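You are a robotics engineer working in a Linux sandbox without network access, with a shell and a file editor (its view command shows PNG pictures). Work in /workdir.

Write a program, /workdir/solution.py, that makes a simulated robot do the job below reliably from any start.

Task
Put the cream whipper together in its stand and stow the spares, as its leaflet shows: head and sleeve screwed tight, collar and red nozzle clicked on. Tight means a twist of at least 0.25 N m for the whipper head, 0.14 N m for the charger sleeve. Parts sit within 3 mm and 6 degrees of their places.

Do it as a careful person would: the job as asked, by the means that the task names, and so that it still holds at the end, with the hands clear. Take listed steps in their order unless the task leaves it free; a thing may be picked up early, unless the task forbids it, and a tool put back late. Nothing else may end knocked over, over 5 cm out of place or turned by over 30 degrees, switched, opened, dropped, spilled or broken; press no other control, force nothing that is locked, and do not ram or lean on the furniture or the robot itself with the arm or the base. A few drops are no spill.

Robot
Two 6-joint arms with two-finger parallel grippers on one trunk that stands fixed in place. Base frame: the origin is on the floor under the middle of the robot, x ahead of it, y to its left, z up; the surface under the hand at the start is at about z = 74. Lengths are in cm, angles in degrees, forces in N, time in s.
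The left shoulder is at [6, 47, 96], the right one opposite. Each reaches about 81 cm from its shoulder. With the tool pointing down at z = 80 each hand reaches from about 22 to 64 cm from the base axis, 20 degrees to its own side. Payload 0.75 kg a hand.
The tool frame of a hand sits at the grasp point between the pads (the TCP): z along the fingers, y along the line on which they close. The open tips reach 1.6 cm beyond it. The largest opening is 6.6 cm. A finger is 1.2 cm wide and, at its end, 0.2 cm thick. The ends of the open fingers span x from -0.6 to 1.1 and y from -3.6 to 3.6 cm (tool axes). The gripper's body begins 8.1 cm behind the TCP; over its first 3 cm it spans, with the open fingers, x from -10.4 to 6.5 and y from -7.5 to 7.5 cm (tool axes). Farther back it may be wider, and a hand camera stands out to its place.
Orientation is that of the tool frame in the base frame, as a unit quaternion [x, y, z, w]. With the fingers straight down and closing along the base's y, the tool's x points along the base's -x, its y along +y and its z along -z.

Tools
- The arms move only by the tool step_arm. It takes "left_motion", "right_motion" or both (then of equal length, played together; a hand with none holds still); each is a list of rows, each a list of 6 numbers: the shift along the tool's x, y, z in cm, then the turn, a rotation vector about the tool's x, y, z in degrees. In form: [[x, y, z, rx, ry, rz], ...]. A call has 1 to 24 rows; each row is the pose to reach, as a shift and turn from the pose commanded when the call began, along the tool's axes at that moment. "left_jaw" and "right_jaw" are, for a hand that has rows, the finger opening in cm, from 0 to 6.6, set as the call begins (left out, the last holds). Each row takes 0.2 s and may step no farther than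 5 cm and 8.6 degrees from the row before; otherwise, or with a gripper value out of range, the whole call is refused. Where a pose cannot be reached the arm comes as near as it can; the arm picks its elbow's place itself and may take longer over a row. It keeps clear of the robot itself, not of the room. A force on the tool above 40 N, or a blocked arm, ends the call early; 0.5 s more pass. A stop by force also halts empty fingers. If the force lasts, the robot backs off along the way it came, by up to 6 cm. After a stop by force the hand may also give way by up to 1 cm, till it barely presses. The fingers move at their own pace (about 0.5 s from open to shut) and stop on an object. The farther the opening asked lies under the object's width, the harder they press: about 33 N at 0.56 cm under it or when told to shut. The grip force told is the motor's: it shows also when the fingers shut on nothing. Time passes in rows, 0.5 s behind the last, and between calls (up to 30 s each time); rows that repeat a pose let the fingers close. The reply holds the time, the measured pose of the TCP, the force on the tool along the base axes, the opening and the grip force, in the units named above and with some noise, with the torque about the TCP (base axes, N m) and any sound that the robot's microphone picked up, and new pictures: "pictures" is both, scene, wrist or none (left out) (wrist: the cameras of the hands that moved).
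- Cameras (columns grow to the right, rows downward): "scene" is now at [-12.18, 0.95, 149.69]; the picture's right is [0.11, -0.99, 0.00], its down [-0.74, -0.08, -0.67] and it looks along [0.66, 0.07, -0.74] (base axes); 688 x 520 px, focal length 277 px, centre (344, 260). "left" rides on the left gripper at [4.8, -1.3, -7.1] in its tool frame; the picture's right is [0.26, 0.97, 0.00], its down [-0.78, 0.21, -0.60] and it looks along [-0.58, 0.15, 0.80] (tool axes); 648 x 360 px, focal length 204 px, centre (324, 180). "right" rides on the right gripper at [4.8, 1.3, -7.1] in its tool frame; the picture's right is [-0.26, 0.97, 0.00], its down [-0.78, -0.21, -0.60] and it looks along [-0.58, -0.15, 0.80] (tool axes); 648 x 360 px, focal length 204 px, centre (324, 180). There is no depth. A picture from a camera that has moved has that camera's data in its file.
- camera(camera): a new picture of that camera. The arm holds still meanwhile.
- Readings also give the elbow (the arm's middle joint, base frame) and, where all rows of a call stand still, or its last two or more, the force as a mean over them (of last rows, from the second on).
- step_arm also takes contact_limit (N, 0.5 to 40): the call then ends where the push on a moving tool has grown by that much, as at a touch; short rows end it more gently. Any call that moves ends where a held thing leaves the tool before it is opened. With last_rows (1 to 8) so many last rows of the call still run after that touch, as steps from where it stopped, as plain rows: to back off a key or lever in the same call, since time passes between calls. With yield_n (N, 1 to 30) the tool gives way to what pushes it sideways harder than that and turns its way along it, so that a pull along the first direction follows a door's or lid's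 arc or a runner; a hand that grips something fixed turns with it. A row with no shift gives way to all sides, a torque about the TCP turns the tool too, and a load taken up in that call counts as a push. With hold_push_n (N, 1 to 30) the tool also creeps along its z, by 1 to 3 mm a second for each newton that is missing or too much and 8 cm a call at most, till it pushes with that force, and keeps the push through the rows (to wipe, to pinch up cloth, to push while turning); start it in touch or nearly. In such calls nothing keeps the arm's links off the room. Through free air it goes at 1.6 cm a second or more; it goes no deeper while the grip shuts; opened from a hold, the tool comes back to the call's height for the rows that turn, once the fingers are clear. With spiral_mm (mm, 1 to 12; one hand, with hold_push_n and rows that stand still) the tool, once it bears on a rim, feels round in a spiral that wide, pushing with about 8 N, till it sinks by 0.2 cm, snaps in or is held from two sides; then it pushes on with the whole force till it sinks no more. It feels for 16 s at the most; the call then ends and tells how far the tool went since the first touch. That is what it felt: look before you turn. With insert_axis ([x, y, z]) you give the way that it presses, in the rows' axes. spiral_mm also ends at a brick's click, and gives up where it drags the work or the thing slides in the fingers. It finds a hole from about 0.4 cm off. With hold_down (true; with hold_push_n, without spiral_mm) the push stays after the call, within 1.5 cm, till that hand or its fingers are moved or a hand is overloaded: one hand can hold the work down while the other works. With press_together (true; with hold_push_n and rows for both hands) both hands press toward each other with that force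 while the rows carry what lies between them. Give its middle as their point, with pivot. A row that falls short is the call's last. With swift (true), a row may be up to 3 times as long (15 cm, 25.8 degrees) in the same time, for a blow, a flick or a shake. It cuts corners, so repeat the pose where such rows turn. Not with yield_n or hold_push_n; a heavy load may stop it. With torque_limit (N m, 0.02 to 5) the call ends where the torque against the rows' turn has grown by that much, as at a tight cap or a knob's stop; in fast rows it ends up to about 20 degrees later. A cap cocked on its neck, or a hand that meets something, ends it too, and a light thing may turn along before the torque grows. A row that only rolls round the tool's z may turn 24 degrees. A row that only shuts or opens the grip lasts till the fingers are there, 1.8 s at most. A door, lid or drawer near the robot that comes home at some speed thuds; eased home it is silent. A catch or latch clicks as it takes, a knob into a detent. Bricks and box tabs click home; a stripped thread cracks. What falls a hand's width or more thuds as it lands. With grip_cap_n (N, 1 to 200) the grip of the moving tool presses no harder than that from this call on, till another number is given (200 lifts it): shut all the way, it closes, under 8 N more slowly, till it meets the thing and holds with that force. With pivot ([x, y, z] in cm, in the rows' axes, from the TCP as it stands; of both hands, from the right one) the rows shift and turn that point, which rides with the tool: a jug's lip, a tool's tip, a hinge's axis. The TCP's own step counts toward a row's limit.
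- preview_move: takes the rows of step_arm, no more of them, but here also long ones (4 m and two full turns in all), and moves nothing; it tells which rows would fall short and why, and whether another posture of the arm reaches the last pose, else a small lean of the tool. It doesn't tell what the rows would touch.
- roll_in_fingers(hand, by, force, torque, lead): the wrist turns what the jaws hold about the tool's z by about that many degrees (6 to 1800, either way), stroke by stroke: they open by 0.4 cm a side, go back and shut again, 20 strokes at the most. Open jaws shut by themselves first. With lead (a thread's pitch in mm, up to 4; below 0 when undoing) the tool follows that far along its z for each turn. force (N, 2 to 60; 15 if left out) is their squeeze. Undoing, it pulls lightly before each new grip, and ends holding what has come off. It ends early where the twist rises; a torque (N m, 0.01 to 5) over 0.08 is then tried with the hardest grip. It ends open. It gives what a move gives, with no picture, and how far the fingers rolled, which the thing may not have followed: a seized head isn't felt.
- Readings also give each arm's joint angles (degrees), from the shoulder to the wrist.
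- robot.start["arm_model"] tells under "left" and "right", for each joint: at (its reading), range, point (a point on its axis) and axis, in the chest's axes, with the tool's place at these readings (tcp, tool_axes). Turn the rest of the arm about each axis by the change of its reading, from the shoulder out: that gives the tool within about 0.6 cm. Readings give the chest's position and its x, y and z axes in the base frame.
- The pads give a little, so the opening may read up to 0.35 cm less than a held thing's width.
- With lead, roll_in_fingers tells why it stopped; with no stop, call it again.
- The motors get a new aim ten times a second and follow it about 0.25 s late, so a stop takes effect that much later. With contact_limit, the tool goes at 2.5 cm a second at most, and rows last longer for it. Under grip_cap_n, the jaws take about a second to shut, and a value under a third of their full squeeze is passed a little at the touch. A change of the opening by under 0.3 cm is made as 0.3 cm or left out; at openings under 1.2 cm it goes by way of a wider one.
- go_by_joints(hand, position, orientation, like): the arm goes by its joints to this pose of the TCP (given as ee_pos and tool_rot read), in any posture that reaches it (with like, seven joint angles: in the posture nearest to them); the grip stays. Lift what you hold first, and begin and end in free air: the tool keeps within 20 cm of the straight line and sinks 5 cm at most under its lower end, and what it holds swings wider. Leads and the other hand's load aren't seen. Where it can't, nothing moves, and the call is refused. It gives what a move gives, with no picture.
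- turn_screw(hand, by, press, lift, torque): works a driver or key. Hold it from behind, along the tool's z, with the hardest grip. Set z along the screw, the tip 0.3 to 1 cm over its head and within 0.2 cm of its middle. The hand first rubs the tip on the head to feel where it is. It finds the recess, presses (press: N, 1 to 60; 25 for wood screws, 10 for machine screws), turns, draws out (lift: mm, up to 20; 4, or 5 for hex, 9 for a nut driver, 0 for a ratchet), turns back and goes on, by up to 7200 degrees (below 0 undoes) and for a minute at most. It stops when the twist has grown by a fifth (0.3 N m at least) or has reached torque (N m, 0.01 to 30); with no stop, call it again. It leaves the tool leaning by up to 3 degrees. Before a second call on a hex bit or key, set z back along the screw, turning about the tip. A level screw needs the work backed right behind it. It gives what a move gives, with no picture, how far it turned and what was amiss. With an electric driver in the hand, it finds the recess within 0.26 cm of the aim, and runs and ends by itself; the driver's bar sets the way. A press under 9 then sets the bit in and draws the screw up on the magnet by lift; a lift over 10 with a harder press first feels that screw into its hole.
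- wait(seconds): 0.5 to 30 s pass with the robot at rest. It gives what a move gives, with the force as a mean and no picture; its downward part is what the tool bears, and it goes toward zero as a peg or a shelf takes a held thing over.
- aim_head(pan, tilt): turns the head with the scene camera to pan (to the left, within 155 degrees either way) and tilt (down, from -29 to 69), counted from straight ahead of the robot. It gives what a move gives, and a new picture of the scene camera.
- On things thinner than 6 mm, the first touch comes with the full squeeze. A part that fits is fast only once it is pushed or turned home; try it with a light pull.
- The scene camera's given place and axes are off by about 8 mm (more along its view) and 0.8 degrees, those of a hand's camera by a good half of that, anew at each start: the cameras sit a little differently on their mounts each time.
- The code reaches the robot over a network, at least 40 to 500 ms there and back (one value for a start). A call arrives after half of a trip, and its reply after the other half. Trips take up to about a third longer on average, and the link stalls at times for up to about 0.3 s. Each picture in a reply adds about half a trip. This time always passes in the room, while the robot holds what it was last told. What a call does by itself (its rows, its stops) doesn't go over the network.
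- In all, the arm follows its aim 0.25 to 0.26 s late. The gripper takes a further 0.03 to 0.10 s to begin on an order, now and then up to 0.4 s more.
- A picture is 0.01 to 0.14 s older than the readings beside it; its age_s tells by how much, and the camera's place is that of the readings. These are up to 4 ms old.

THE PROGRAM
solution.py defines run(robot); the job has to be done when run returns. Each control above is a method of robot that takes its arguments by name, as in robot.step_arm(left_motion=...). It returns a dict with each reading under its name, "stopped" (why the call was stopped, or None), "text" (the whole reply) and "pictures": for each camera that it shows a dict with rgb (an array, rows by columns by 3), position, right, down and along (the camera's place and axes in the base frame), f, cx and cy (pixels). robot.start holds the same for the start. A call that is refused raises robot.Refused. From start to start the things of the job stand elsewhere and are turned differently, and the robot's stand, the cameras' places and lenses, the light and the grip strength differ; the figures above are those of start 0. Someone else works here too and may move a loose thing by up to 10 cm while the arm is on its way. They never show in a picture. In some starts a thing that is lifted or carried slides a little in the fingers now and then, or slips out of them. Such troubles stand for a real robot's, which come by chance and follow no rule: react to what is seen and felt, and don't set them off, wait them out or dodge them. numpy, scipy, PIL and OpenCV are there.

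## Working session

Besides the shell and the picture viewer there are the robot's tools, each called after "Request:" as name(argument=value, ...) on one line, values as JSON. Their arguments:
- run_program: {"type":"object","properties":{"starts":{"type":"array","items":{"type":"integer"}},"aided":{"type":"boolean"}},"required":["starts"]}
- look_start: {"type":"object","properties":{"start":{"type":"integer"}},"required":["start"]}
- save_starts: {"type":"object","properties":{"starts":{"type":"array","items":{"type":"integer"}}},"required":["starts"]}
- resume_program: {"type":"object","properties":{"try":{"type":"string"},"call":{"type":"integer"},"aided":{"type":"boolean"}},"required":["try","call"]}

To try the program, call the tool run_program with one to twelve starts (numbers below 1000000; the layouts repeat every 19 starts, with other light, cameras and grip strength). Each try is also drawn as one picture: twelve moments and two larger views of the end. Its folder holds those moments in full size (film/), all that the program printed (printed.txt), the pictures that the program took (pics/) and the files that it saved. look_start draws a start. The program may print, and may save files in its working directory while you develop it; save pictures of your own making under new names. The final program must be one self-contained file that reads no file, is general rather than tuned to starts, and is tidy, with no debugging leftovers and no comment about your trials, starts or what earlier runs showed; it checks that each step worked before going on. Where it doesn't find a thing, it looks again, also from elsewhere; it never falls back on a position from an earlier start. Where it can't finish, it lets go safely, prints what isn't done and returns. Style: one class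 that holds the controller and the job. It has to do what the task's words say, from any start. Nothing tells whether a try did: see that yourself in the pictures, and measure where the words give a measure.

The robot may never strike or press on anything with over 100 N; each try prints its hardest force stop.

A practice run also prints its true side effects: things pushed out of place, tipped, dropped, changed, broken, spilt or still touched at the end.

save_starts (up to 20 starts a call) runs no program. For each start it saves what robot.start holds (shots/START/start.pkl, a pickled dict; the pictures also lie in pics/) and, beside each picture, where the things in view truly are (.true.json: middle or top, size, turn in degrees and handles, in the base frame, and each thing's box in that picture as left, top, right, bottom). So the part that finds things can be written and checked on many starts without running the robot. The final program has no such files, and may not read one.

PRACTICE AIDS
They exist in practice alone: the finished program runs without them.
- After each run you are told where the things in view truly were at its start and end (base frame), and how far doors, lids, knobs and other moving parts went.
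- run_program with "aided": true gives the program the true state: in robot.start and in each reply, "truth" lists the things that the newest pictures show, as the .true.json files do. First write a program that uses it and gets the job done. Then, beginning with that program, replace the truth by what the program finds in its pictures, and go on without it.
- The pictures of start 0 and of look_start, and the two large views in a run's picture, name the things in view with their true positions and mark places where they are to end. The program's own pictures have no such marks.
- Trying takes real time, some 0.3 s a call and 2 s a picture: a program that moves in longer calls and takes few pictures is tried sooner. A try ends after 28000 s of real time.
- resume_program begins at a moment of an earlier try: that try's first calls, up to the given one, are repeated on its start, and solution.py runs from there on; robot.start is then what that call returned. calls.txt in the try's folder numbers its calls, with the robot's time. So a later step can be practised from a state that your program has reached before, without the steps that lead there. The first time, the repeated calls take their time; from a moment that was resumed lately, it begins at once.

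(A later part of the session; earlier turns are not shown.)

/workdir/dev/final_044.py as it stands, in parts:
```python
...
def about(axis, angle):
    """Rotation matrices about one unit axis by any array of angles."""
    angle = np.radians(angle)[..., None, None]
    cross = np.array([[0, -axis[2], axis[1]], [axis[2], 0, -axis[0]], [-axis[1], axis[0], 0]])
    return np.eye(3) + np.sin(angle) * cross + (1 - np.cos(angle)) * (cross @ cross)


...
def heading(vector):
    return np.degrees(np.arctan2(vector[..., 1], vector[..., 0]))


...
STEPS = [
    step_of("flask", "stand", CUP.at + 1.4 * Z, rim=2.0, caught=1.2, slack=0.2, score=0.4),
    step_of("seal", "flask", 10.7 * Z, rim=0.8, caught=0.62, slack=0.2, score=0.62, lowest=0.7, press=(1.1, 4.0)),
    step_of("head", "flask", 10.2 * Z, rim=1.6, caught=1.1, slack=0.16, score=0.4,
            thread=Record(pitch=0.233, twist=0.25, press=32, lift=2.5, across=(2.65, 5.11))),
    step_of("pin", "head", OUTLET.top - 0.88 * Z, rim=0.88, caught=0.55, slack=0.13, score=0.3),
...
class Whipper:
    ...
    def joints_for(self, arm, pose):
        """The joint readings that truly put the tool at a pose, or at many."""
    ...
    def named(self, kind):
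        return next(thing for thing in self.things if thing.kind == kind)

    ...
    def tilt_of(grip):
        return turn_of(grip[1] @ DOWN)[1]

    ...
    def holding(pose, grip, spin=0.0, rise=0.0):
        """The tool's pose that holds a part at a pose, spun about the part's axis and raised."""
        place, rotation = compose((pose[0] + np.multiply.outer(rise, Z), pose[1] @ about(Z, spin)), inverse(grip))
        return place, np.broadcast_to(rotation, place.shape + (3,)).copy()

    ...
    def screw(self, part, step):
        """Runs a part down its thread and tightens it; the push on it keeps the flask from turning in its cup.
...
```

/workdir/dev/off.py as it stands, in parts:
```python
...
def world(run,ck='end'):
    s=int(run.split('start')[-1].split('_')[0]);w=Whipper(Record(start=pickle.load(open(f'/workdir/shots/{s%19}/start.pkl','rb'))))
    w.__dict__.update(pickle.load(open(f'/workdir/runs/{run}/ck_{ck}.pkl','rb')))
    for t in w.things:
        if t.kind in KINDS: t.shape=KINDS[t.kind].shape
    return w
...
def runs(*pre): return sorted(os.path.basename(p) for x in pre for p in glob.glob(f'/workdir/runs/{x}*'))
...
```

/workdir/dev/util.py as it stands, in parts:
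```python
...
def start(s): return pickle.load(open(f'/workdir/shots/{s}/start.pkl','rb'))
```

Request:
run_program(starts=[118,119,120,121,122,123], aided=false)

```text
start 118: the program ran to its end; ended at 1060 s after 450 calls; force stops 0; side effects: none; picture: runs/051_start118/film.png
truly, at the start (base frame, cm): whipper stand middle [49.2, 5.5, 76.3], turned 109.0 degrees; whipper flask middle [55.6, 36.1, 79.7], turned -87.0 degrees; neck seal middle [43.1, 23.5, 74.5], turned 8.0 degrees; valve pin middle [52.7, -21.6, 74.8], turned 139.0 degrees; white nozzle middle [31.1, -24.1, 75.1], turned -63.0 degrees; blue nozzle middle [53.4, 30.1, 75.1], turned 75.0 degrees; cream charger middle [53.0, -10.6, 77.2], turned 77.0 degrees; cream charger middle [34.8, -11.9, 77.2], turned -142.0 degrees; cream charger middle [48.0, -24.0, 77.2], turned -151.0 degrees; cream charger middle [60.4, -26.6, 77.2], turned 73.0 degrees; whipper head middle [33.0, 34.0, 76.6], turned -132.0 degrees; valve collar middle [55.7, 23.6, 75.0], turned -146.0 degrees; red nozzle middle [48.5, 22.6, 74.8], turned -167.0 degrees; charger sleeve middle [33.3, 11.5, 75.5], turned -112.0 degrees; charger block middle [44.0, -17.0, 76.0], turned -90.0 degrees; cacao liqueur bottle middle [44.0, -31.0, 82.0], turned -90.0 degrees
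truly, at the end (base frame, cm): whipper stand middle [49.2, 5.5, 76.3], turned 109.0 degrees; whipper flask middle [51.3, -0.7, 81.1], turned -84.0 degrees; valve pin middle [52.7, -21.6, 74.8], turned 139.0 degrees; white nozzle middle [31.1, -24.1, 75.1], turned -63.0 degrees; blue nozzle middle [53.4, 30.1, 75.1], turned 75.0 degrees; cream charger middle [53.0, -10.6, 77.2], turned 77.0 degrees; cream charger middle [34.8, -11.9, 77.2], turned -142.0 degrees; cream charger middle [48.0, -24.0, 77.2], turned -151.0 degrees; cream charger middle [60.4, -26.6, 77.2], turned 73.0 degrees; whipper head middle [51.3, 0.2, 88.2], turned 0.0 degrees; valve collar middle [55.7, 23.6, 75.0], turned -146.0 degrees; red nozzle middle [48.5, 22.6, 74.8], turned -167.0 degrees; charger sleeve middle [33.3, 11.5, 75.5], turned -112.0 degrees; brass jigger middle [34.0, -39.5, 77.7], turned -90.0 degrees; blue curacao bottle middle [44.0, -39.5, 82.0], turned -90.0 degrees; cacao liqueur bottle middle [44.0, -31.0, 82.0], turned -90.0 degrees
Trouble: the seal has moved.
Trouble: the seal isn't where it was.
Trouble: the fingers didn't get the head.
Trouble: the right arm can't make a straight move.
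Trouble: the right arm can't make a straight move.
Trouble: the right arm can't make a straight move.
Trouble: the right arm can't make a straight move.
Trouble: the right arm can't make a straight move.
Trouble: the right arm can't make a straight move.
Stopping, because no attempt succeeds. Not done: head on flask, pin on head, collar on head, red nozzle on head, charger on head, sleeve on head, white nozzle on stand, blue nozzle on stand, charger on stand, charger on stand, charger on stand.
Trouble: the right arm can't make a straight move.
Trouble: the right arm can't make a straight move.
Trouble: the right arm can't make a straight move.
Trouble: the right arm can't make a straight move.
Trouble: the right arm can't make a straight move.

start 119: the program ran to its end; ended at 1655 s after 789 calls; force stops 0; side effects: none; picture: runs/051_start119/film.png
truly, at the start (base frame, cm): whipper stand middle [51.3, 6.3, 76.3], turned -91.0 degrees; whipper flask middle [49.7, 25.1, 79.7], turned 136.0 degrees; neck seal middle [34.4, 18.4, 74.5], turned -25.0 degrees; valve pin middle [33.5, -8.4, 74.8], turned -167.0 degrees; white nozzle middle [54.2, -12.8, 75.1], turned 19.0 degrees; blue nozzle middle [40.0, -2.3, 75.1], turned -151.0 degrees; cream charger middle [42.5, 13.0, 77.2], turned -144.0 degrees; cream charger middle [44.7, -13.5, 77.2], turned -81.0 degrees; cream charger middle [27.0, -11.5, 77.2], turned -134.0 degrees; cream charger middle [65.1, -20.3, 78.2], turned 111.0 degrees; whipper head middle [36.1, 34.2, 76.6], turned -138.0 degrees; valve collar middle [31.0, 11.0, 75.0], turned 70.0 degrees; red nozzle middle [33.3, -27.9, 74.8], turned 84.0 degrees; charger sleeve middle [38.5, -15.6, 75.5], turned -96.0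 degrees; cacao liqueur bottle middle [44.0, -36.0, 82.0], turned -90.0 degrees; white rum bottle middle [53.0, -36.0, 82.0], turned -90.0 degrees
truly, at the end (base frame, cm): whipper stand middle [51.3, 6.3, 76.3], turned -91.0 degrees; whipper flask middle [51.3, 12.9, 81.1], turned -81.0 degrees; white nozzle middle [48.6, 3.9, 76.5], turned -1.0 degrees; blue nozzle middle [48.5, -1.1, 76.5], turned -97.0 degrees; cream charger middle [53.7, 1.3, 78.6], turned -22.0 degrees; cream charger middle [53.8, 5.3, 78.6], turned 146.0 degrees; cream charger middle [53.6, -2.7, 78.6], turned 141.0 degrees; whipper head middle [51.0, 13.7, 88.2], turned 21.0 degrees; valve collar middle [49.7, 12.2, 89.6], turned 173.0 degrees; red nozzle middle [49.7, 12.2, 91.4], turned -125.0 degrees; charger sleeve middle [52.7, 13.4, 92.4], turned 73.0 degrees; brass jigger middle [34.0, -44.5, 77.7], turned -90.0 degrees; blue curacao bottle middle [44.0, -44.5, 82.0], turned -90.0 degrees; cacao liqueur bottle middle [44.0, -36.0, 82.0], turned -90.0 degrees; banana liqueur bottle middle [53.0, -44.5, 82.0], turned -90.0 degrees; white rum bottle middle [53.0, -36.0, 82.0], turned -90.0 degrees
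Trouble: the sleeve isn't where it was.

start 120: the program ran to its end; ended at 1547 s after 753 calls; force stops 0; side effects: none; picture: runs/051_start120/film.png
truly, at the start (base frame, cm): whipper stand middle [43.1, 5.8, 76.3], turned -89.0 degrees; whipper flask middle [51.8, 23.1, 79.7], turned -45.0 degrees; neck seal middle [54.3, 35.1, 74.5], turned -72.0 degrees; valve pin middle [37.3, -26.4, 74.8], turned -51.0 degrees; white nozzle middle [50.1, -14.1, 75.1], turned -60.0 degrees; blue nozzle middle [40.8, 20.4, 75.1], turned 19.0 degrees; cream charger middle [54.9, -14.8, 77.2], turned -107.0 degrees; cream charger middle [32.7, -30.9, 77.2], turned 142.0 degrees; cream charger middle [52.2, 10.7, 77.2], turned -130.0 degrees; cream charger middle [30.8, -20.8, 78.2], turned 110.0 degrees; whipper head middle [32.1, 28.4, 76.6], turned 11.0 degrees; valve collar middle [42.1, 29.2, 75.0], turned -83.0 degrees; red nozzle middle [32.9, 14.7, 74.8], turned -167.0 degrees; charger sleeve middle [33.0, -7.5, 75.5], turned -119.0 degrees; charger block middle [41.4, -20.7, 76.0], turned -89.0 degrees; cacao liqueur bottle middle [44.0, -36.0, 82.0], turned -90.0 degrees
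truly, at the end (base frame, cm): whipper stand middle [43.1, 5.8, 76.3], turned -89.0 degrees; whipper flask middle [42.9, 12.3, 81.1], turned -7.0 degrees; white nozzle middle [40.5, 3.2, 76.5], turned -10.0 degrees; blue nozzle middle [40.6, -1.8, 76.5], turned 90.0 degrees; cream charger middle [45.6, 4.8, 78.6], turned -17.0 degrees; cream charger middle [45.8, -3.2, 78.7], turned -98.0 degrees; cream charger middle [45.7, 0.8, 78.6], turned 29.0 degrees; whipper head middle [42.7, 13.2, 88.2], turned 12.0 degrees; valve collar middle [41.2, 12.0, 89.6], turned 169.0 degrees; red nozzle middle [41.2, 12.0, 91.4], turned 167.0 degrees; charger sleeve middle [44.3, 12.6, 92.4], turned -170.0 degrees; brass jigger middle [34.0, -44.5, 77.7], turned -90.0 degrees; blue curacao bottle middle [44.0, -44.5, 82.0], turned -90.0 degrees; cacao liqueur bottle middle [44.0, -36.0, 82.0], turned -90.0 degrees; banana liqueur bottle middle [53.0, -44.5, 82.0], turned -90.0 degrees; white rum bottle middle [53.0, -36.0, 82.0], turned -90.0 degrees

start 121: the program ran to its end; ended at 2055 s after 916 calls; force stops 0; side effects: none; picture: runs/051_start121/film.png
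truly, at the start (base frame, cm): whipper stand middle [51.3, 11.3, 76.3], turned 77.0 degrees; whipper flask middle [58.2, 35.0, 79.7], turned -18.0 degrees; neck seal middle [39.1, 8.4, 74.5], turned 8.0 degrees; valve pin middle [63.9, -22.8, 74.8], turned -84.0 degrees; white nozzle middle [56.3, -11.5, 75.1], turned -61.0 degrees; blue nozzle middle [46.3, 38.6, 75.1], turned 127.0 degrees; cream charger middle [39.1, -26.1, 77.2], turned 89.0 degrees; cream charger middle [56.8, -17.6, 77.2], turned -174.0 degrees; cream charger middle [54.9, -28.7, 77.2], turned -36.0 degrees; cream charger middle [60.7, -5.1, 77.2], turned 81.0 degrees; whipper head middle [46.4, 29.9, 76.6], turned -5.0 degrees; valve collar middle [51.3, -4.0, 75.0], turned 167.0 degrees; red nozzle middle [49.3, -27.7, 74.8], turned -141.0 degrees; charger sleeve middle [40.9, -13.2, 75.5], turned -152.0 degrees; cacao liqueur bottle middle [49.0, -36.0, 82.0], turned -90.0 degrees; white rum bottle middle [58.0, -36.0, 82.0], turned -90.0 degrees
truly, at the end (base frame, cm): whipper stand middle [51.3, 11.3, 76.3], turned 77.0 degrees; whipper flask middle [49.7, 5.0, 81.1], turned 117.0 degrees; white nozzle middle [54.3, 13.1, 76.5], turned -72.0 degrees; blue nozzle middle [55.5, 18.1, 76.5], turned -143.0 degrees; cream charger middle [48.9, 12.9, 78.6], turned 156.0 degrees; cream charger middle [49.8, 16.8, 78.6], turned 34.0 degrees; cream charger middle [50.7, 20.7, 78.6], turned 81.0 degrees; whipper head middle [49.1, 5.7, 88.2], turned 39.0 degrees; valve collar middle [48.4, 3.9, 89.6], turned -115.0 degrees; red nozzle middle [48.4, 3.9, 91.4], turned -136.0 degrees; charger sleeve middle [50.8, 5.9, 92.4], turned -140.0 degrees; brass jigger middle [39.0, -44.5, 77.7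], turned -90.0 degrees; blue curacao bottle middle [49.0, -44.5, 82.0], turned -90.0 degrees; cacao liqueur bottle middle [49.0, -36.0, 82.0], turned -90.0 degrees; banana liqueur bottle middle [58.0, -44.5, 82.0], turned -90.0 degrees; dust cover middle [38.0, -74.5, 77.0], turned -90.0 degrees

start 122: the program ran to its end; ended at 2085 s after 823 calls; force stops 1, the hardest at 40 N; side effects: none; picture: runs/051_start122/film.png
truly, at the start (base frame, cm): whipper stand middle [49.6, 9.8, 76.3], turned -95.0 degrees; whipper flask middle [34.1, 14.9, 79.7], turned -163.0 degrees; neck seal middle [33.7, 38.2, 74.5], turned 52.0 degrees; valve pin middle [42.3, -7.6, 74.8], turned -98.0 degrees; white nozzle middle [49.8, 29.4, 75.1], turned 138.0 degrees; blue nozzle middle [41.1, 10.2, 75.1], turned 94.0 degrees; cream charger middle [55.4, -25.3, 74.9], turned 180.0 degrees; cream charger middle [70.6, -15.9, 77.2], turned 74.0 degrees; cream charger middle [38.3, -4.0, 77.2], turned 34.0 degrees; cream charger middle [34.8, -10.5, 77.2], turned -114.0 degrees; whipper head middle [36.9, 26.7, 76.6], turned -33.0 degrees; valve collar middle [36.5, 5.0, 75.0], turned -33.0 degrees; red nozzle middle [28.9, 22.1, 74.8], turned -46.0 degrees; charger sleeve middle [49.2, -9.6, 75.5], turned 98.0 degrees; cacao liqueur bottle middle [44.0, -31.0, 82.0], turned -90.0 degrees; charger block middle [45.7, -20.1, 76.0], turned -86.0 degrees
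truly, at the end (base frame, cm): whipper stand middle [49.6, 9.8, 76.3], turned -95.0 degrees; whipper flask middle [50.0, 16.3, 81.1], turned 159.0 degrees; white nozzle middle [46.8, 7.6, 76.5], turned -72.0 degrees; blue nozzle middle [46.4, 2.5, 76.5], turned 74.0 degrees; cream charger middle [51.5, 0.7, 78.7], turned -38.0 degrees; cream charger middle [51.9, 4.6, 78.6], turned 133.0 degrees; cream charger middle [52.1, 8.6, 78.6], turned 5.0 degrees; whipper head middle [50.1, 17.2, 88.2], turned -5.0 degrees; valve collar middle [48.3, 16.5, 89.6], turned 178.0 degrees; red nozzle middle [48.3, 16.5, 91.4], turned -170.0 degrees; charger sleeve middle [51.5, 16.2, 92.4], turned -116.0 degrees; brass jigger middle [34.0, -39.5, 77.7], turned -90.0 degrees; blue curacao bottle middle [44.0, -39.5, 82.0], turned -90.0 degrees; cacao liqueur bottle middle [44.0, -31.0, 82.0], turned -90.0 degrees; dust cover middle [33.0, -69.5, 77.0], turned -90.0 degrees; banana liqueur bottle middle [53.0, -39.5, 82.0], turned -90.0 degrees

start 123: the program ran to its end; ended at 1797 s after 807 calls; force stops 0; side effects: none; picture: runs/051_start123/film.png
truly, at the start (base frame, cm): whipper stand middle [43.5, 4.3, 76.3], turned 83.0 degrees; whipper flask middle [32.9, 24.0, 79.7], turned -89.0 degrees; neck seal middle [40.9, 22.3, 74.5], turned -103.0 degrees; valve pin middle [40.2, -21.5, 74.8], turned -117.0 degrees; white nozzle middle [26.3, -4.4, 75.1], turned -163.0 degrees; blue nozzle middle [25.9, 18.4, 75.1], turned 157.0 degrees; cream charger middle [32.9, 15.7, 77.2], turned 147.0 degrees; cream charger middle [33.0, -28.3, 77.2], turned -100.0 degrees; cream charger middle [63.5, -23.3, 77.2], turned 24.0 degrees; cream charger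 middle [27.7, 4.3, 77.2], turned 114.0 degrees; whipper head middle [41.2, 42.1, 76.6], turned -5.0 degrees; valve collar middle [46.1, 30.4, 75.0], turned 15.0 degrees; red nozzle middle [47.2, 20.4, 74.8], turned -115.0 degrees; charger sleeve middle [51.3, -24.8, 75.5], turned -171.0 degrees; charger block middle [43.6, -15.3, 76.0], turned -85.0 degrees; cacao liqueur bottle middle [39.0, -31.0, 82.0], turned -90.0 degrees
truly, at the end (base frame, cm): whipper stand middle [43.5, 4.2, 76.3], turned 83.0 degrees; whipper flask middle [42.6, -2.2, 81.1], turned -1.0 degrees; white nozzle middle [46.4, 6.4, 76.5], turned -83.0 degrees; blue nozzle middle [47.1, 11.4, 76.5], turned -93.0 degrees; cream charger middle [41.1, 5.6, 78.6], turned 167.0 degrees; cream charger middle [42.1, 13.5, 78.7], turned -1.0 degrees; cream charger middle [41.6, 9.5, 78.6], turned 147.0 degrees; whipper head middle [42.7, -1.3, 88.2], turned -4.0 degrees; valve collar middle [40.9, -2.1, 89.6], turned 135.0 degrees; red nozzle middle [40.9, -2.1, 91.4], turned 136.0 degrees; charger sleeve middle [44.1, -2.3, 92.4], turned -179.0 degrees; blue curacao bottle middle [39.0, -39.5, 82.0], turned -90.0 degrees; brass jigger middle [29.0, -39.5, 77.7], turned -90.0 degrees; cacao liqueur bottle middle [39.0, -31.0, 82.0], turned -90.0 degrees; banana liqueur bottle middle [48.0, -39.5, 82.0], turned -90.0 degrees; white rum bottle middle [48.0, -31.0, 82.0], turned -90.0 degrees
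```

```bash
cd /workdir; mkdir -p dev/keep118 && cp runs/051_start118/pics/* dev/keep118/; cat runs/051_start118/printed.txt | cut -c1-70 | uniq -c; awk 'NR>180{c=($4=="camera")?"C":"."; if(NR%10==1) printf " %d:",NR; printf c} END{print ""}' runs/051_start118/calls.txt | fold -w 210; awk 'NR>=405{printf "%d:%.1f%s ", $1,$2-p,($4=="camera")?"C":""} {p=$2}' runs/051_start118/calls.txt; ./py - <<'E'
import cv2,numpy as np
im=cv2.imread('/workdir/runs/051_start118/film.png')
cv2.imwrite('/tmp/f118.png',im[400:])
E
```

```text
      1 Trouble: the seal has moved.
      1 Trouble: the seal isn't where it was.
      1 Trouble: the fingers didn't get the head.
      6 Trouble: the right arm can't make a straight move.
      1 Stopping, because no attempt succeeds. Not done: head on flask, pin on
      5 Trouble: the right arm can't make a straight move.
 181:.......... 191:..C..C.... 201:.......... 211:C..C...... 221:........C. 231:.C.C.C.C.C 241:...C...... 251:C........C 261:..C....... 271:.......... 281:.......... 291:.......... 301:.......... 311:..........
 321:.......... 331:.......... 341:.......... 351:.......... 361:.......... 371:.......... 381:.......... 391:.......... 401:.......... 411:...C..C... 421:.......... 431:.......... 441:..........
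405:4.5 406:2.4 407:2.2 408:3.1 409:2.4 410:1.3 411:1.6 412:2.4 413:2.5 414:0.3C 415:6.0 416:2.6 417:0.3C 418:2.7 419:5.7 420:4.5 421:2.2 422:2.0 423:1.7 424:1.6 425:1.9 426:2.0 427:2.2 428:1.3 429:1.8 430:1.2 431:1.4 432:1.3 433:1.4 434:1.2 435:1.5 436:1.2 437:1.4 438:1.2 439:1.5 440:1.2 441:1.4 442:1.3 443:1.4 444:1.3 445:1.4 446:1.2 447:1.4 448:1.3 449:1.5 450:5.5 
```

View /tmp/f118.png

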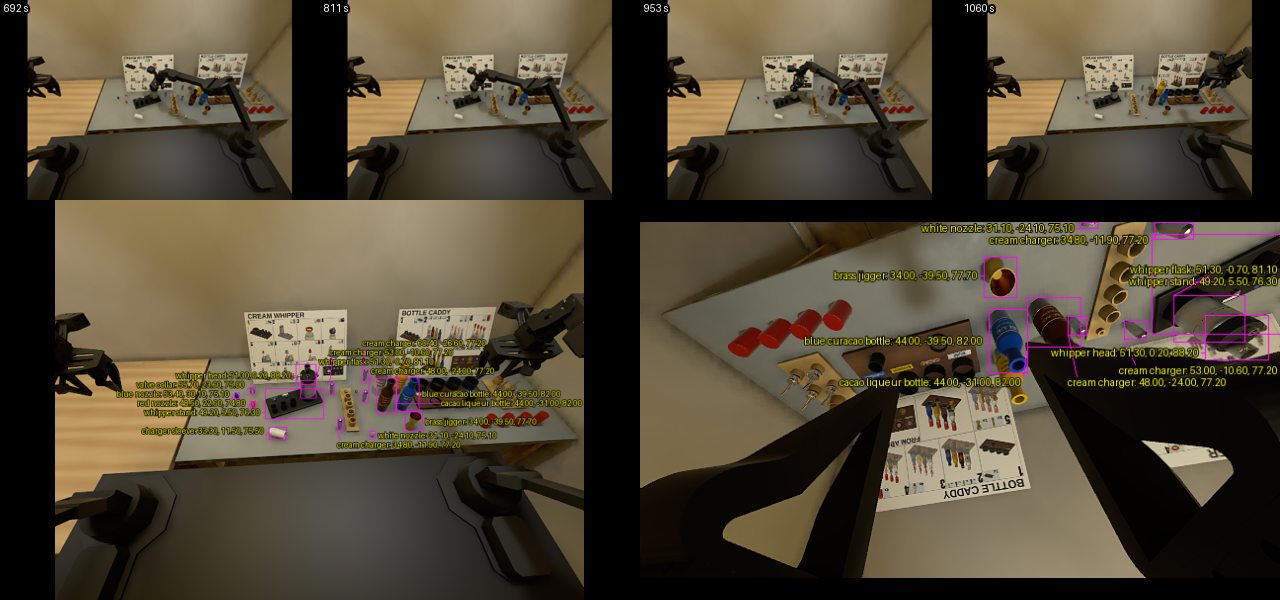

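```bash
cd /workdir; cat > solution.py <<'E'
def run(robot):
    print(robot.start['stopped'],[l for l in robot.start['text'].split('\n') if not l.startswith(('left','chest','head'))])
E
for f in $(ls dev/keep118/*.json | tail -2); do cat $f; echo; done
```

```text
{"position": [42.08, -7.2, 101.96], "right": [-0.4242, 0.8989, 0.1102], "down": [0.5436, 0.1554, 0.8248], "along": [0.7242, 0.4097, -0.5546], "f": 204.5, "cx": 324.0, "cy": 180.0, "age_s": 0.05}
{"position": [56.83, -11.19, 101.56], "right": [0.4165, -0.5905, -0.6913], "down": [-0.7121, -0.6846, 0.1557], "along": [-0.5652, 0.4274, -0.7056], "f": 204.5, "cx": 324.0, "cy": 180.0, "age_s": 0.025}
```

Request:
resume_program(try="051_start118", call=427)

```text
start 118: the program ran to its end; ended at 1025 s after 0 calls; force stops 0; side effects: cw head is still touched; picture: runs/052_start118/film.png
truly, at the start (base frame, cm): whipper stand middle [49.2, 5.5, 76.3], turned 109.0 degrees; whipper flask middle [55.6, 36.1, 79.7], turned -87.0 degrees; neck seal middle [43.1, 23.5, 74.5], turned 8.0 degrees; valve pin middle [52.7, -21.6, 74.8], turned 139.0 degrees; white nozzle middle [31.1, -24.1, 75.1], turned -63.0 degrees; blue nozzle middle [53.4, 30.1, 75.1], turned 75.0 degrees; cream charger middle [53.0, -10.6, 77.2], turned 77.0 degrees; cream charger middle [34.8, -11.9, 77.2], turned -142.0 degrees; cream charger middle [48.0, -24.0, 77.2], turned -151.0 degrees; cream charger middle [60.4, -26.6, 77.2], turned 73.0 degrees; whipper head middle [33.0, 34.0, 76.6], turned -132.0 degrees; valve collar middle [55.7, 23.6, 75.0], turned -146.0 degrees; red nozzle middle [48.5, 22.6, 74.8], turned -167.0 degrees; charger sleeve middle [33.3, 11.5, 75.5], turned -112.0 degrees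; charger block middle [44.0, -17.0, 76.0], turned -90.0 degrees; cacao liqueur bottle middle [44.0, -31.0, 82.0], turned -90.0 degrees
truly, at the end (base frame, cm): whipper stand middle [49.2, 5.5, 76.3], turned 109.0 degrees; whipper flask middle [51.2, -0.7, 81.4], turned -84.0 degrees; neck seal middle [51.0, -0.7, 86.8], turned 119.0 degrees; white nozzle middle [31.1, -24.1, 75.1], turned -63.0 degrees; blue nozzle middle [53.4, 30.1, 75.1], turned 75.0 degrees; cream charger middle [53.0, -10.6, 77.2], turned 77.0 degrees; cream charger middle [34.8, -11.9, 77.2], turned -142.0 degrees; cream charger middle [48.0, -24.0, 77.2], turned -151.0 degrees; cream charger middle [60.4, -26.6, 77.2], turned 73.0 degrees; whipper head middle [51.0, 0.2, 88.4], turned 0.0 degrees; valve collar middle [55.7, 23.6, 75.0], turned -146.0 degrees; red nozzle middle [48.5, 22.6, 74.8], turned -167.0 degrees; charger sleeve middle [33.3, 11.5, 75.5], turned -112.0 degrees; whipper leaflet middle [70.1, 2.8, 87.3], turned -90.0 degrees; charger block middle [44.0, -17.0, 76.0], turned -90.0 degrees; white rum bottle middle [53.0, -31.0, 82.0], turned -90.0 degrees
None ['t: 1024.5', 'right_ee_pos: [51.27, -1.55, 89.44]', 'right_tool_rot: [0.717, -0.654, -0.189, -0.149]', 'right_force: [-2.0, -0.7, 0.3]', 'right_mean force: [-4.15, -2.87, -0.62]', 'right_ft_torque: [-0.2, 0.1, -0.01]', 'right_opening: 5.7', 'right_grasp_force: 31.7', 'right_joint angles: [37.7, 61.8, 0.0, 24.1, 24.6, 80.9, -58.6]', 'right_elbow: [29.11, -29.09, 104.9]', "right joints allow a turn about the tool's z of: [230.0, -110.0]"]
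```

```bash
cd /workdir; cp dev/final_044.py solution.py; cat > dev/acr.py <<'E'
"""stance of the across grip, by layout"""
from off import *
class Stop(Exception): pass
seen=set()
for run in runs('041','040','039','038','037','036','035')[::-1]:
    L=int(run.split('start')[-1].split('_')[0])%19
    if (L in seen and L not in(4,7,9)) or not os.path.exists(f'/workdir/runs/{run}/ck_3.pkl'): continue
    seen.add(L);w=world(run,3);h=w.named('head');h.turned=0.;got={}
    bs=w.best_stance
    def spy(*a): got['s']=bs(*a);return got['s']
    def rd(arm,part,step,grip,stroke,angle): got['stroke']=stroke;part.pose=part.pose[0],about(Z,-angle)@part.pose[1];part.turned+=angle
    def tg(arm,part,step,grip,width,spins):
        q=w.joints_for(arm,w.holding((part.pose[0],np.eye(3)),grip,spins));c=got['s'][2]
        print('%2d'%L,arm.name[0],'tilt %3.0f'%w.tilt_of(grip),'stroke %d..%d'%(got['stroke'][0],got['stroke'][-1]),'first %.0f'%spins[0],'yaw %3.0f'%heading(part.pose[1][:,0]),'j3',np.int32(q[:13:4,2]),'cost',np.round(c[np.int32(got['stroke'][::3]%360/10)],1));raise Stop
    w.best_stance=spy;w.run_down=rd;w.tighten=tg;w.set_jaw=w.travel=w.lift=lambda *a:0
    h.misses=0
    try:
        for _ in range(3): w.screw(h,STEPS[2])
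    except Stop: pass
E
cd dev; ../py acr.py | sort -n | sed 's/0 / /g;s/  */ /g' >/dev/null; ../py acr.py | sort -n
```

```text
 0 l tilt   0 stroke 320..160 first 306 yaw  30 j3 [ 83  83  84  84] cost [ 1.20  1.10  1.00  0.90  1.00  1.30]
 1 l tilt  20 stroke 390..240 first 316 yaw  40 j3 [ 67  65  59  48] cost [ 2.30  1.10  1.00  1.00  1.30  2.70]
 2 l tilt  10 stroke 370..210 first 306 yaw  30 j3 [ 60  58  54  48] cost [ 1.40  1.00  1.00  1.20  1.70  2.50]
 3 l tilt   0 stroke 310..150 first 306 yaw  30 j3 [ 67  67  67  68] cost [ 1.10  1.20  1.10  1.00  0.90  1.10]
 4 r tilt  30 stroke 90..10 first 96 yaw   0 j3 [ 17  45  54  54] cost [ 3.40  1.70  1.70]
 4 r tilt  30 stroke 90..10 first 96 yaw   0 j3 [ 18  45  54  54] cost [ 3.20  1.60  1.70]
 4 r tilt  30 stroke 90..10 first 96 yaw  -0 j3 [ 19  46  54  54] cost [ 3.20  1.70  1.70]
 5 l tilt  10 stroke 380..220 first 306 yaw  30 j3 [ 58  55  51  44] cost [ 1.60  1.20  1.10  1.20  1.70  2.50]
 6 l tilt   0 stroke 310..150 first 306 yaw  30 j3 [ 71  71  71  71] cost [ 0.90  0.90  0.90  0.90  0.90  1.10]
 7 l tilt  20 stroke 380..250 first 326 yaw  50 j3 [ 60  60  55  46] cost [ 2.70  1.40  1.00  1.20  2.20]
 8 l tilt   0 stroke 320..160 first 306 yaw  30 j3 [ 57  57  58  58] cost [ 1.20  1.20  1.20  1.10  1.00  1.10]
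 9 r tilt   0 stroke 160..0 first 126 yaw  30 j3 [ 73  72  72  72] cost [ 0.90  0.90  0.90  0.90  0.90  0.90]
 9 r tilt  20 stroke 490..330 first 486 yaw  30 j3 [ 43  56  64  69] cost [ 2.30  1.10  0.90  0.90  1.00  1.90]
10 l tilt   0 stroke 330..170 first 306 yaw  30 j3 [ 73  74  74  74] cost [ 0.90  0.90  0.90  1.00  1.00  1.10]
11 l tilt   0 stroke 340..180 first 306 yaw  30 j3 [ 72  73  73  73] cost [ 0.90  0.90  0.90  0.90  0.90  1.10]
12 l tilt   0 stroke 320..160 first 306 yaw  30 j3 [ 59  59  59  60] cost [ 1.00  1.00  1.00  1.00  1.00  1.10]
13 l tilt  20 stroke 390..250 first 326 yaw  50 j3 [ 64  63  58  49] cost [ 2.70  1.40  1.00  1.00  1.70]
14 l tilt   0 stroke 320..160 first 306 yaw  30 j3 [ 65  65  65  65] cost [ 0.90  1.00  1.00  1.00  1.00  1.10]
15 l tilt  20 stroke 380..260 first 336 yaw  60 j3 [ 60  61  58  50] cost [ 2.30  1.20  1.00  1.30  2.40]
16 l tilt  20 stroke 390..250 first 326 yaw  50 j3 [ 64  64  59  50] cost [ 2.60  1.30  1.00  1.00  1.60]
17 l tilt   0 stroke 320..160 first 306 yaw  30 j3 [ 76  76  76  77] cost [ 0.90  0.90  0.90  0.90  0.90  1.20]
18 l tilt   0 stroke 320..160 first 306 yaw  30 j3 [ 66  66  67  67] cost [ 1.00  1.00  0.90  0.90  1.00  1.20]
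```

```bash
cd /workdir && md5sum solution.py dev/whip.py dev/final_044.py && ls dev dev/src && cat dev/build.sh && cat dev/ed.py && cat dev/acr.py
```

```text
109725f44fe8aab2f933f431b7925fda  solution.py
109725f44fe8aab2f933f431b7925fda  dev/whip.py
109725f44fe8aab2f933f431b7925fda  dev/final_044.py
dev:
__pycache__
acr.py
ba0.py
base0.py
build.sh
cal
cal_1.pkl
calall.py
choose_survey.py
close_1.pkl
close_1b.pkl
close_1c.pkl
dbg.py
det.py
dims.py
ed.py
final_044.py
finger.py
fit0.py
gone.py
held.py
hid.py
home.py
hue.py
judge.py
keep118
kin0.py
lab.py
layouts.py
lg
lib0.py
mc.py
model2.py
model3.py
mont.py
mouth.py
off.py
pl.py
pl2.py
plot.py
prof.py
replay.py
rt.py
runner.py
sagfit.py
sagfit2.py
sn.py
src
src_037
src_038
src_040
src_044
state_a.pkl
state_b.pkl
state_c0.pkl
state_c1.pkl
state_c2.pkl
state_c3.pkl
state_d0.pkl
state_d1.pkl
state_d2.pkl
state_d3.pkl
state_d4.pkl
state_d5.pkl
state_d6.pkl
state_e.pkl
state_f.pkl
state_g.pkl
state_h.pkl
state_i.pkl
stats.py
stub.py
sv
sv.py
tr.py
truecal.py
tw.py
util.py
whip.py

dev/src:
00_head.py
05_geom.py
07_shapes.py
08_parts.py
09_kinds.py
10_arm.py
20_plan.py
30_calib.py
40_vision.py
45_find.py
50_hands.py
#!/bin/sh
cd /workdir/dev; cat src/*.py > whip.py
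import glob,subprocess
def sub(old,new,count=1):
    hits=[f for f in glob.glob('/workdir/dev/src/*.py') if old in open(f).read()]
    assert len(hits)==1,(len(hits),old)
    s=open(hits[0]).read();assert count==0 or s.count(old)==count,(s.count(old),old)
    open(hits[0],'w').write(s.replace(old,new));subprocess.run('/workdir/dev/build.sh')
def method(name,new):
    import re
    pat=re.compile(r'(    @staticmethod\n)?    def '+name+r'\(.*?(?=\n    (?:def |@|# ---)|\n\ndef |\Z)',re.S)
    hits=[f for f in glob.glob('/workdir/dev/src/*.py') if re.search(r'^    def '+name+r'\(',open(f).read(),re.M)]
    assert len(hits)==1,(hits,name)
    s=open(hits[0]).read();m=[m for m in pat.finditer(s) if s[m.start()-1]=='\n'][0]
    open(hits[0],'w').write(s[:m.start()]+new.strip('\n')+'\n'+s[m.end():] if new else s[:m.start()-1]+s[m.end():]);subprocess.run('/workdir/dev/build.sh')
"""stance of the across grip, by layout"""
from off import *
class Stop(Exception): pass
seen=set()
for run in runs('041','040','039','038','037','036','035')[::-1]:
    L=int(run.split('start')[-1].split('_')[0])%19
    if (L in seen and L not in(4,7,9)) or not os.path.exists(f'/workdir/runs/{run}/ck_3.pkl'): continue
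    seen.add(L);w=world(run,3);h=w.named('head');h.turned=0.;got={}
    bs=w.best_stance
    def spy(*a): got['s']=bs(*a);return got['s']
    def rd(arm,part,step,grip,stroke,angle): got['stroke']=stroke;part.pose=part.pose[0],about(Z,-angle)@part.pose[1];part.turned+=angle
    def tg(arm,part,step,grip,width,spins):
        q=w.joints_for(arm,w.holding((part.pose[0],np.eye(3)),grip,spins));c=got['s'][2]
        print('%2d'%L,arm.name[0],'tilt %3.0f'%w.tilt_of(grip),'stroke %d..%d'%(got['stroke'][0],got['stroke'][-1]),'first %.0f'%spins[0],'yaw %3.0f'%heading(part.pose[1][:,0]),'j3',np.int32(q[:13:4,2]),'cost',np.round(c[np.int32(got['stroke'][::3]%360/10)],1));raise Stop
    w.best_stance=spy;w.run_down=rd;w.tighten=tg;w.set_jaw=w.travel=w.lift=lambda *a:0
    h.misses=0
    try:
        for _ in range(3): w.screw(h,STEPS[2])
    except Stop: pass
```

```bash
cd /workdir && grep -n "^    def \|^def \|^class " solution.py
```

```text
66:def turn(vector):
71:def turn_of(matrix):
76:def about(axis, angle):
83:def norm(vectors):
87:def unit(vectors):
91:def angle_between(a, b):
95:def heading(vector):
99:def swing(a, b):
107:def compose(a, b):
112:def inverse(pose):
117:def upright(place, yaw=0.0):
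122:def downward(force):
127:def disc(radius, step):
134:def project(view, points):
140:def rays(view, pixels):
145:def sample(image, pixels):
154:def tint_of(colours):
159:def peak(curves, index):
166:def lathe(*outline, bore=0.0, mouths="", at=(0, 0)):
173:def shape_of(*pieces, plate=None, extra=(), weight=0.0):
211:def step_of(kind, host, seat, rim, caught, slack, score, clear=None, lowest=0.1, click=False, press=None, thread=None):
308:class Whipper:
311:    def __init__(self, robot):
334:    def chain(arm, q):
344:    def forward(self, arm, q):
350:    def footing(arm, errors):
354:    def tool(self, arm, q=None, errors=None):
359:    def joints_for(self, arm, pose):
375:    def leeway(q):
380:    def read(self, arm):
390:    def call(self, control, **arguments):
404:    def lead(self, arm, q, push=np.zeros(6)):
418:    def play(self, arm, aims, **options):
443:    def follow(self, arm, path, push=None, **options):
463:    def pace(self, arm, path, speed):
476:    def line(self, arm, start, end, count=12):
482:    def slide(self, arm, pose, speed=1.0, push=None, **options):
491:    def sparing(self, arm, goal):
504:    def settle(self, arm, pose, within=0.05, tries=5):
513:    def set_jaw(self, arm, opening, force=200, rows=2):
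521:    def hand_balls(opening):
532:    def load_balls(self, thing, grip):
540:    def arm_balls(self, arm, q, on_tool):
550:    def distance_to(thing, points, knobs_only=False):
563:    def gaps(self, arm, q, opening=None, work=None, partner=None):
593:    def clearance(self, arm, q, opening=None, work=None):
596:    def partner(self, arm):
600:    def middle(thing):
603:    def route(self, arm, goal):
634:    def travel(self, arm, goal):
647:    def park(self, arm):
652:    def camera_pose(self, view, errors=None):
658:    def mount_pose(arm, errors):
662:    def look(self, arm=None):
675:    def finger_outline(self, arm, view, mount):
685:    def calibrate_mount(self, arm, views):
707:    def open_pixels(self, view):
728:    def landmarks(self, views):
773:    def calibrate(self, views):
785:    def adjust(self, views, first_places, rows):
827:    def survey(self):
839:    def hidden_by(thing, points, eye):
859:    def contour(self, thing, eye, streaks=False):
879:    def prepare(self, view):
892:    def shows(self, view, points, but=()):
900:    def edges_in(self, view, thing, hidden_too=False, streaks=False):
909:    def crossings(view, pixels, normals, reach):
922:    def fit(self, thing, views, spread, reach=3.0, play=0.5, axes=np.eye(3)):
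957:    def score_of(self, thing, views):
960:    def match(self, thing, views, shifts):
978:    def best_of(self, thing, views, poses, shifts, toll=0.01):
988:    def in_sight(view, pixels):
991:    def chart(self, view, ground):
1003:    def overview(self, views, brink=0.0):
1022:    def likeness(kind, overview):
1027:    def floor_under(self, spots):
1037:    def resting(shape, spot, tilt, yaw):
1043:    def hunches(self, kind, overview):
1058:    def yaws(shape, tilt, step):
1062:    def examine(self, kind, views, spots, step=0.8):
1076:    def roundness(self, thing, views):
1086:    def find_leaflets(self, scene, views):
1096:    def find_plate(self, kind, overview):
1113:    def cover(thing, views):
1124:    def find(self, kinds, views, brink=0.0):
1149:    def vantage(self, arm, thing, target, distance, taken, along):
1173:    def glance(self, arm):
1176:    def close_ups(self, arm, thing, target, count=2, distance=None, taken=(), above=0, along=(0, 0, 0)):
1193:    def take_stock(self):
1218:    def map_table(self, views):
1226:    def confirm(self, kind, views):
1235:    def is_missing(self, kind):
1238:    def is_there(self, part):
1246:    def keep_track(self):
1260:    def loose(self):
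1263:    def nearest_arm(self, place):
1266:    def forget(self, thing, place):
1271:    def search(self, kind, height=0):
1290:    def riders(self, host):
1294:    def shift(self, thing, pose):
1300:    def refit(self, thing, views, reach):
1314:    def is_off_colour(part, views):
1321:    def is_gone(self, thing, view):
1326:    def mouth_signs(self, sleeve, views):
1336:    def inspect(self, arm, part):
1358:    def inspect_seat(self, arm, step):
1375:    def named(self, kind):
1378:    def seat(self, step):
1383:    def grip_at(tilt, height, depth, aside=0.0):
1389:    def tilt_of(grip):
1392:    def grips_for(self, part):
1399:    def holding(pose, grip, spin=0.0, rise=0.0):
1404:    def stances(self, arm, part, pose, grips, rises, opening=None):
1421:    def options(self, part, pose, rises=ON_TABLE, wanted=True):
1429:    def free_spots(self, part):
1439:    def stopovers(self, part, spot):
1448:    def plan(self, part, step):
1465:    def hindrance(self, part):
1479:    def headroom(part, tool):
1484:    def pick(self, way):
1502:    def shut(self, arm, part, grip, width):
1513:    def lift(self, arm, rise):
1517:    def carried(self, arm):
1522:    def has_slid(self, arm, view):
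1548:    def lower(self, arm, pose, spin, rise, force, speed=0.25):
1553:    def relax(self, arm):
1556:    def release(self, arm):
1562:    def leave(self, arm, part):
1566:    def hover(self, arm, pose, rises):
1582:    def set_down(self, arm, pose):
1592:    def sink(self, arm, step, aim, spin, rise):
1605:    def insert(self, arm, step, views):
1630:    def best_stance(self, part, grips, rises, opening, rate):
1640:    def press(self, part, step):
1662:    def stroke_of(self, part, arm, grip, costs):
1669:    def turning(self, arm, part, step, grip, width, spins, press):
1692:    def twist(self, arm, axis):
1697:    def run_down(self, arm, part, step, grip, stroke, angle):
1712:    def tighten(self, arm, part, step, grip, width, spins):
1725:    def screw(self, part, step):
1759:    def size_up(self, part, step):
1770:    def bring(self, step):
1795:    def is_home(self, part, step):
1808:    def do(self, step):
1818:    def retrieve(self, part, step):
1829:    def recover(self):
1843:    def persist(self, action, *arguments):
1854:    def withdraw(self):
1859:    def work(self):
1875:def run(robot):
```

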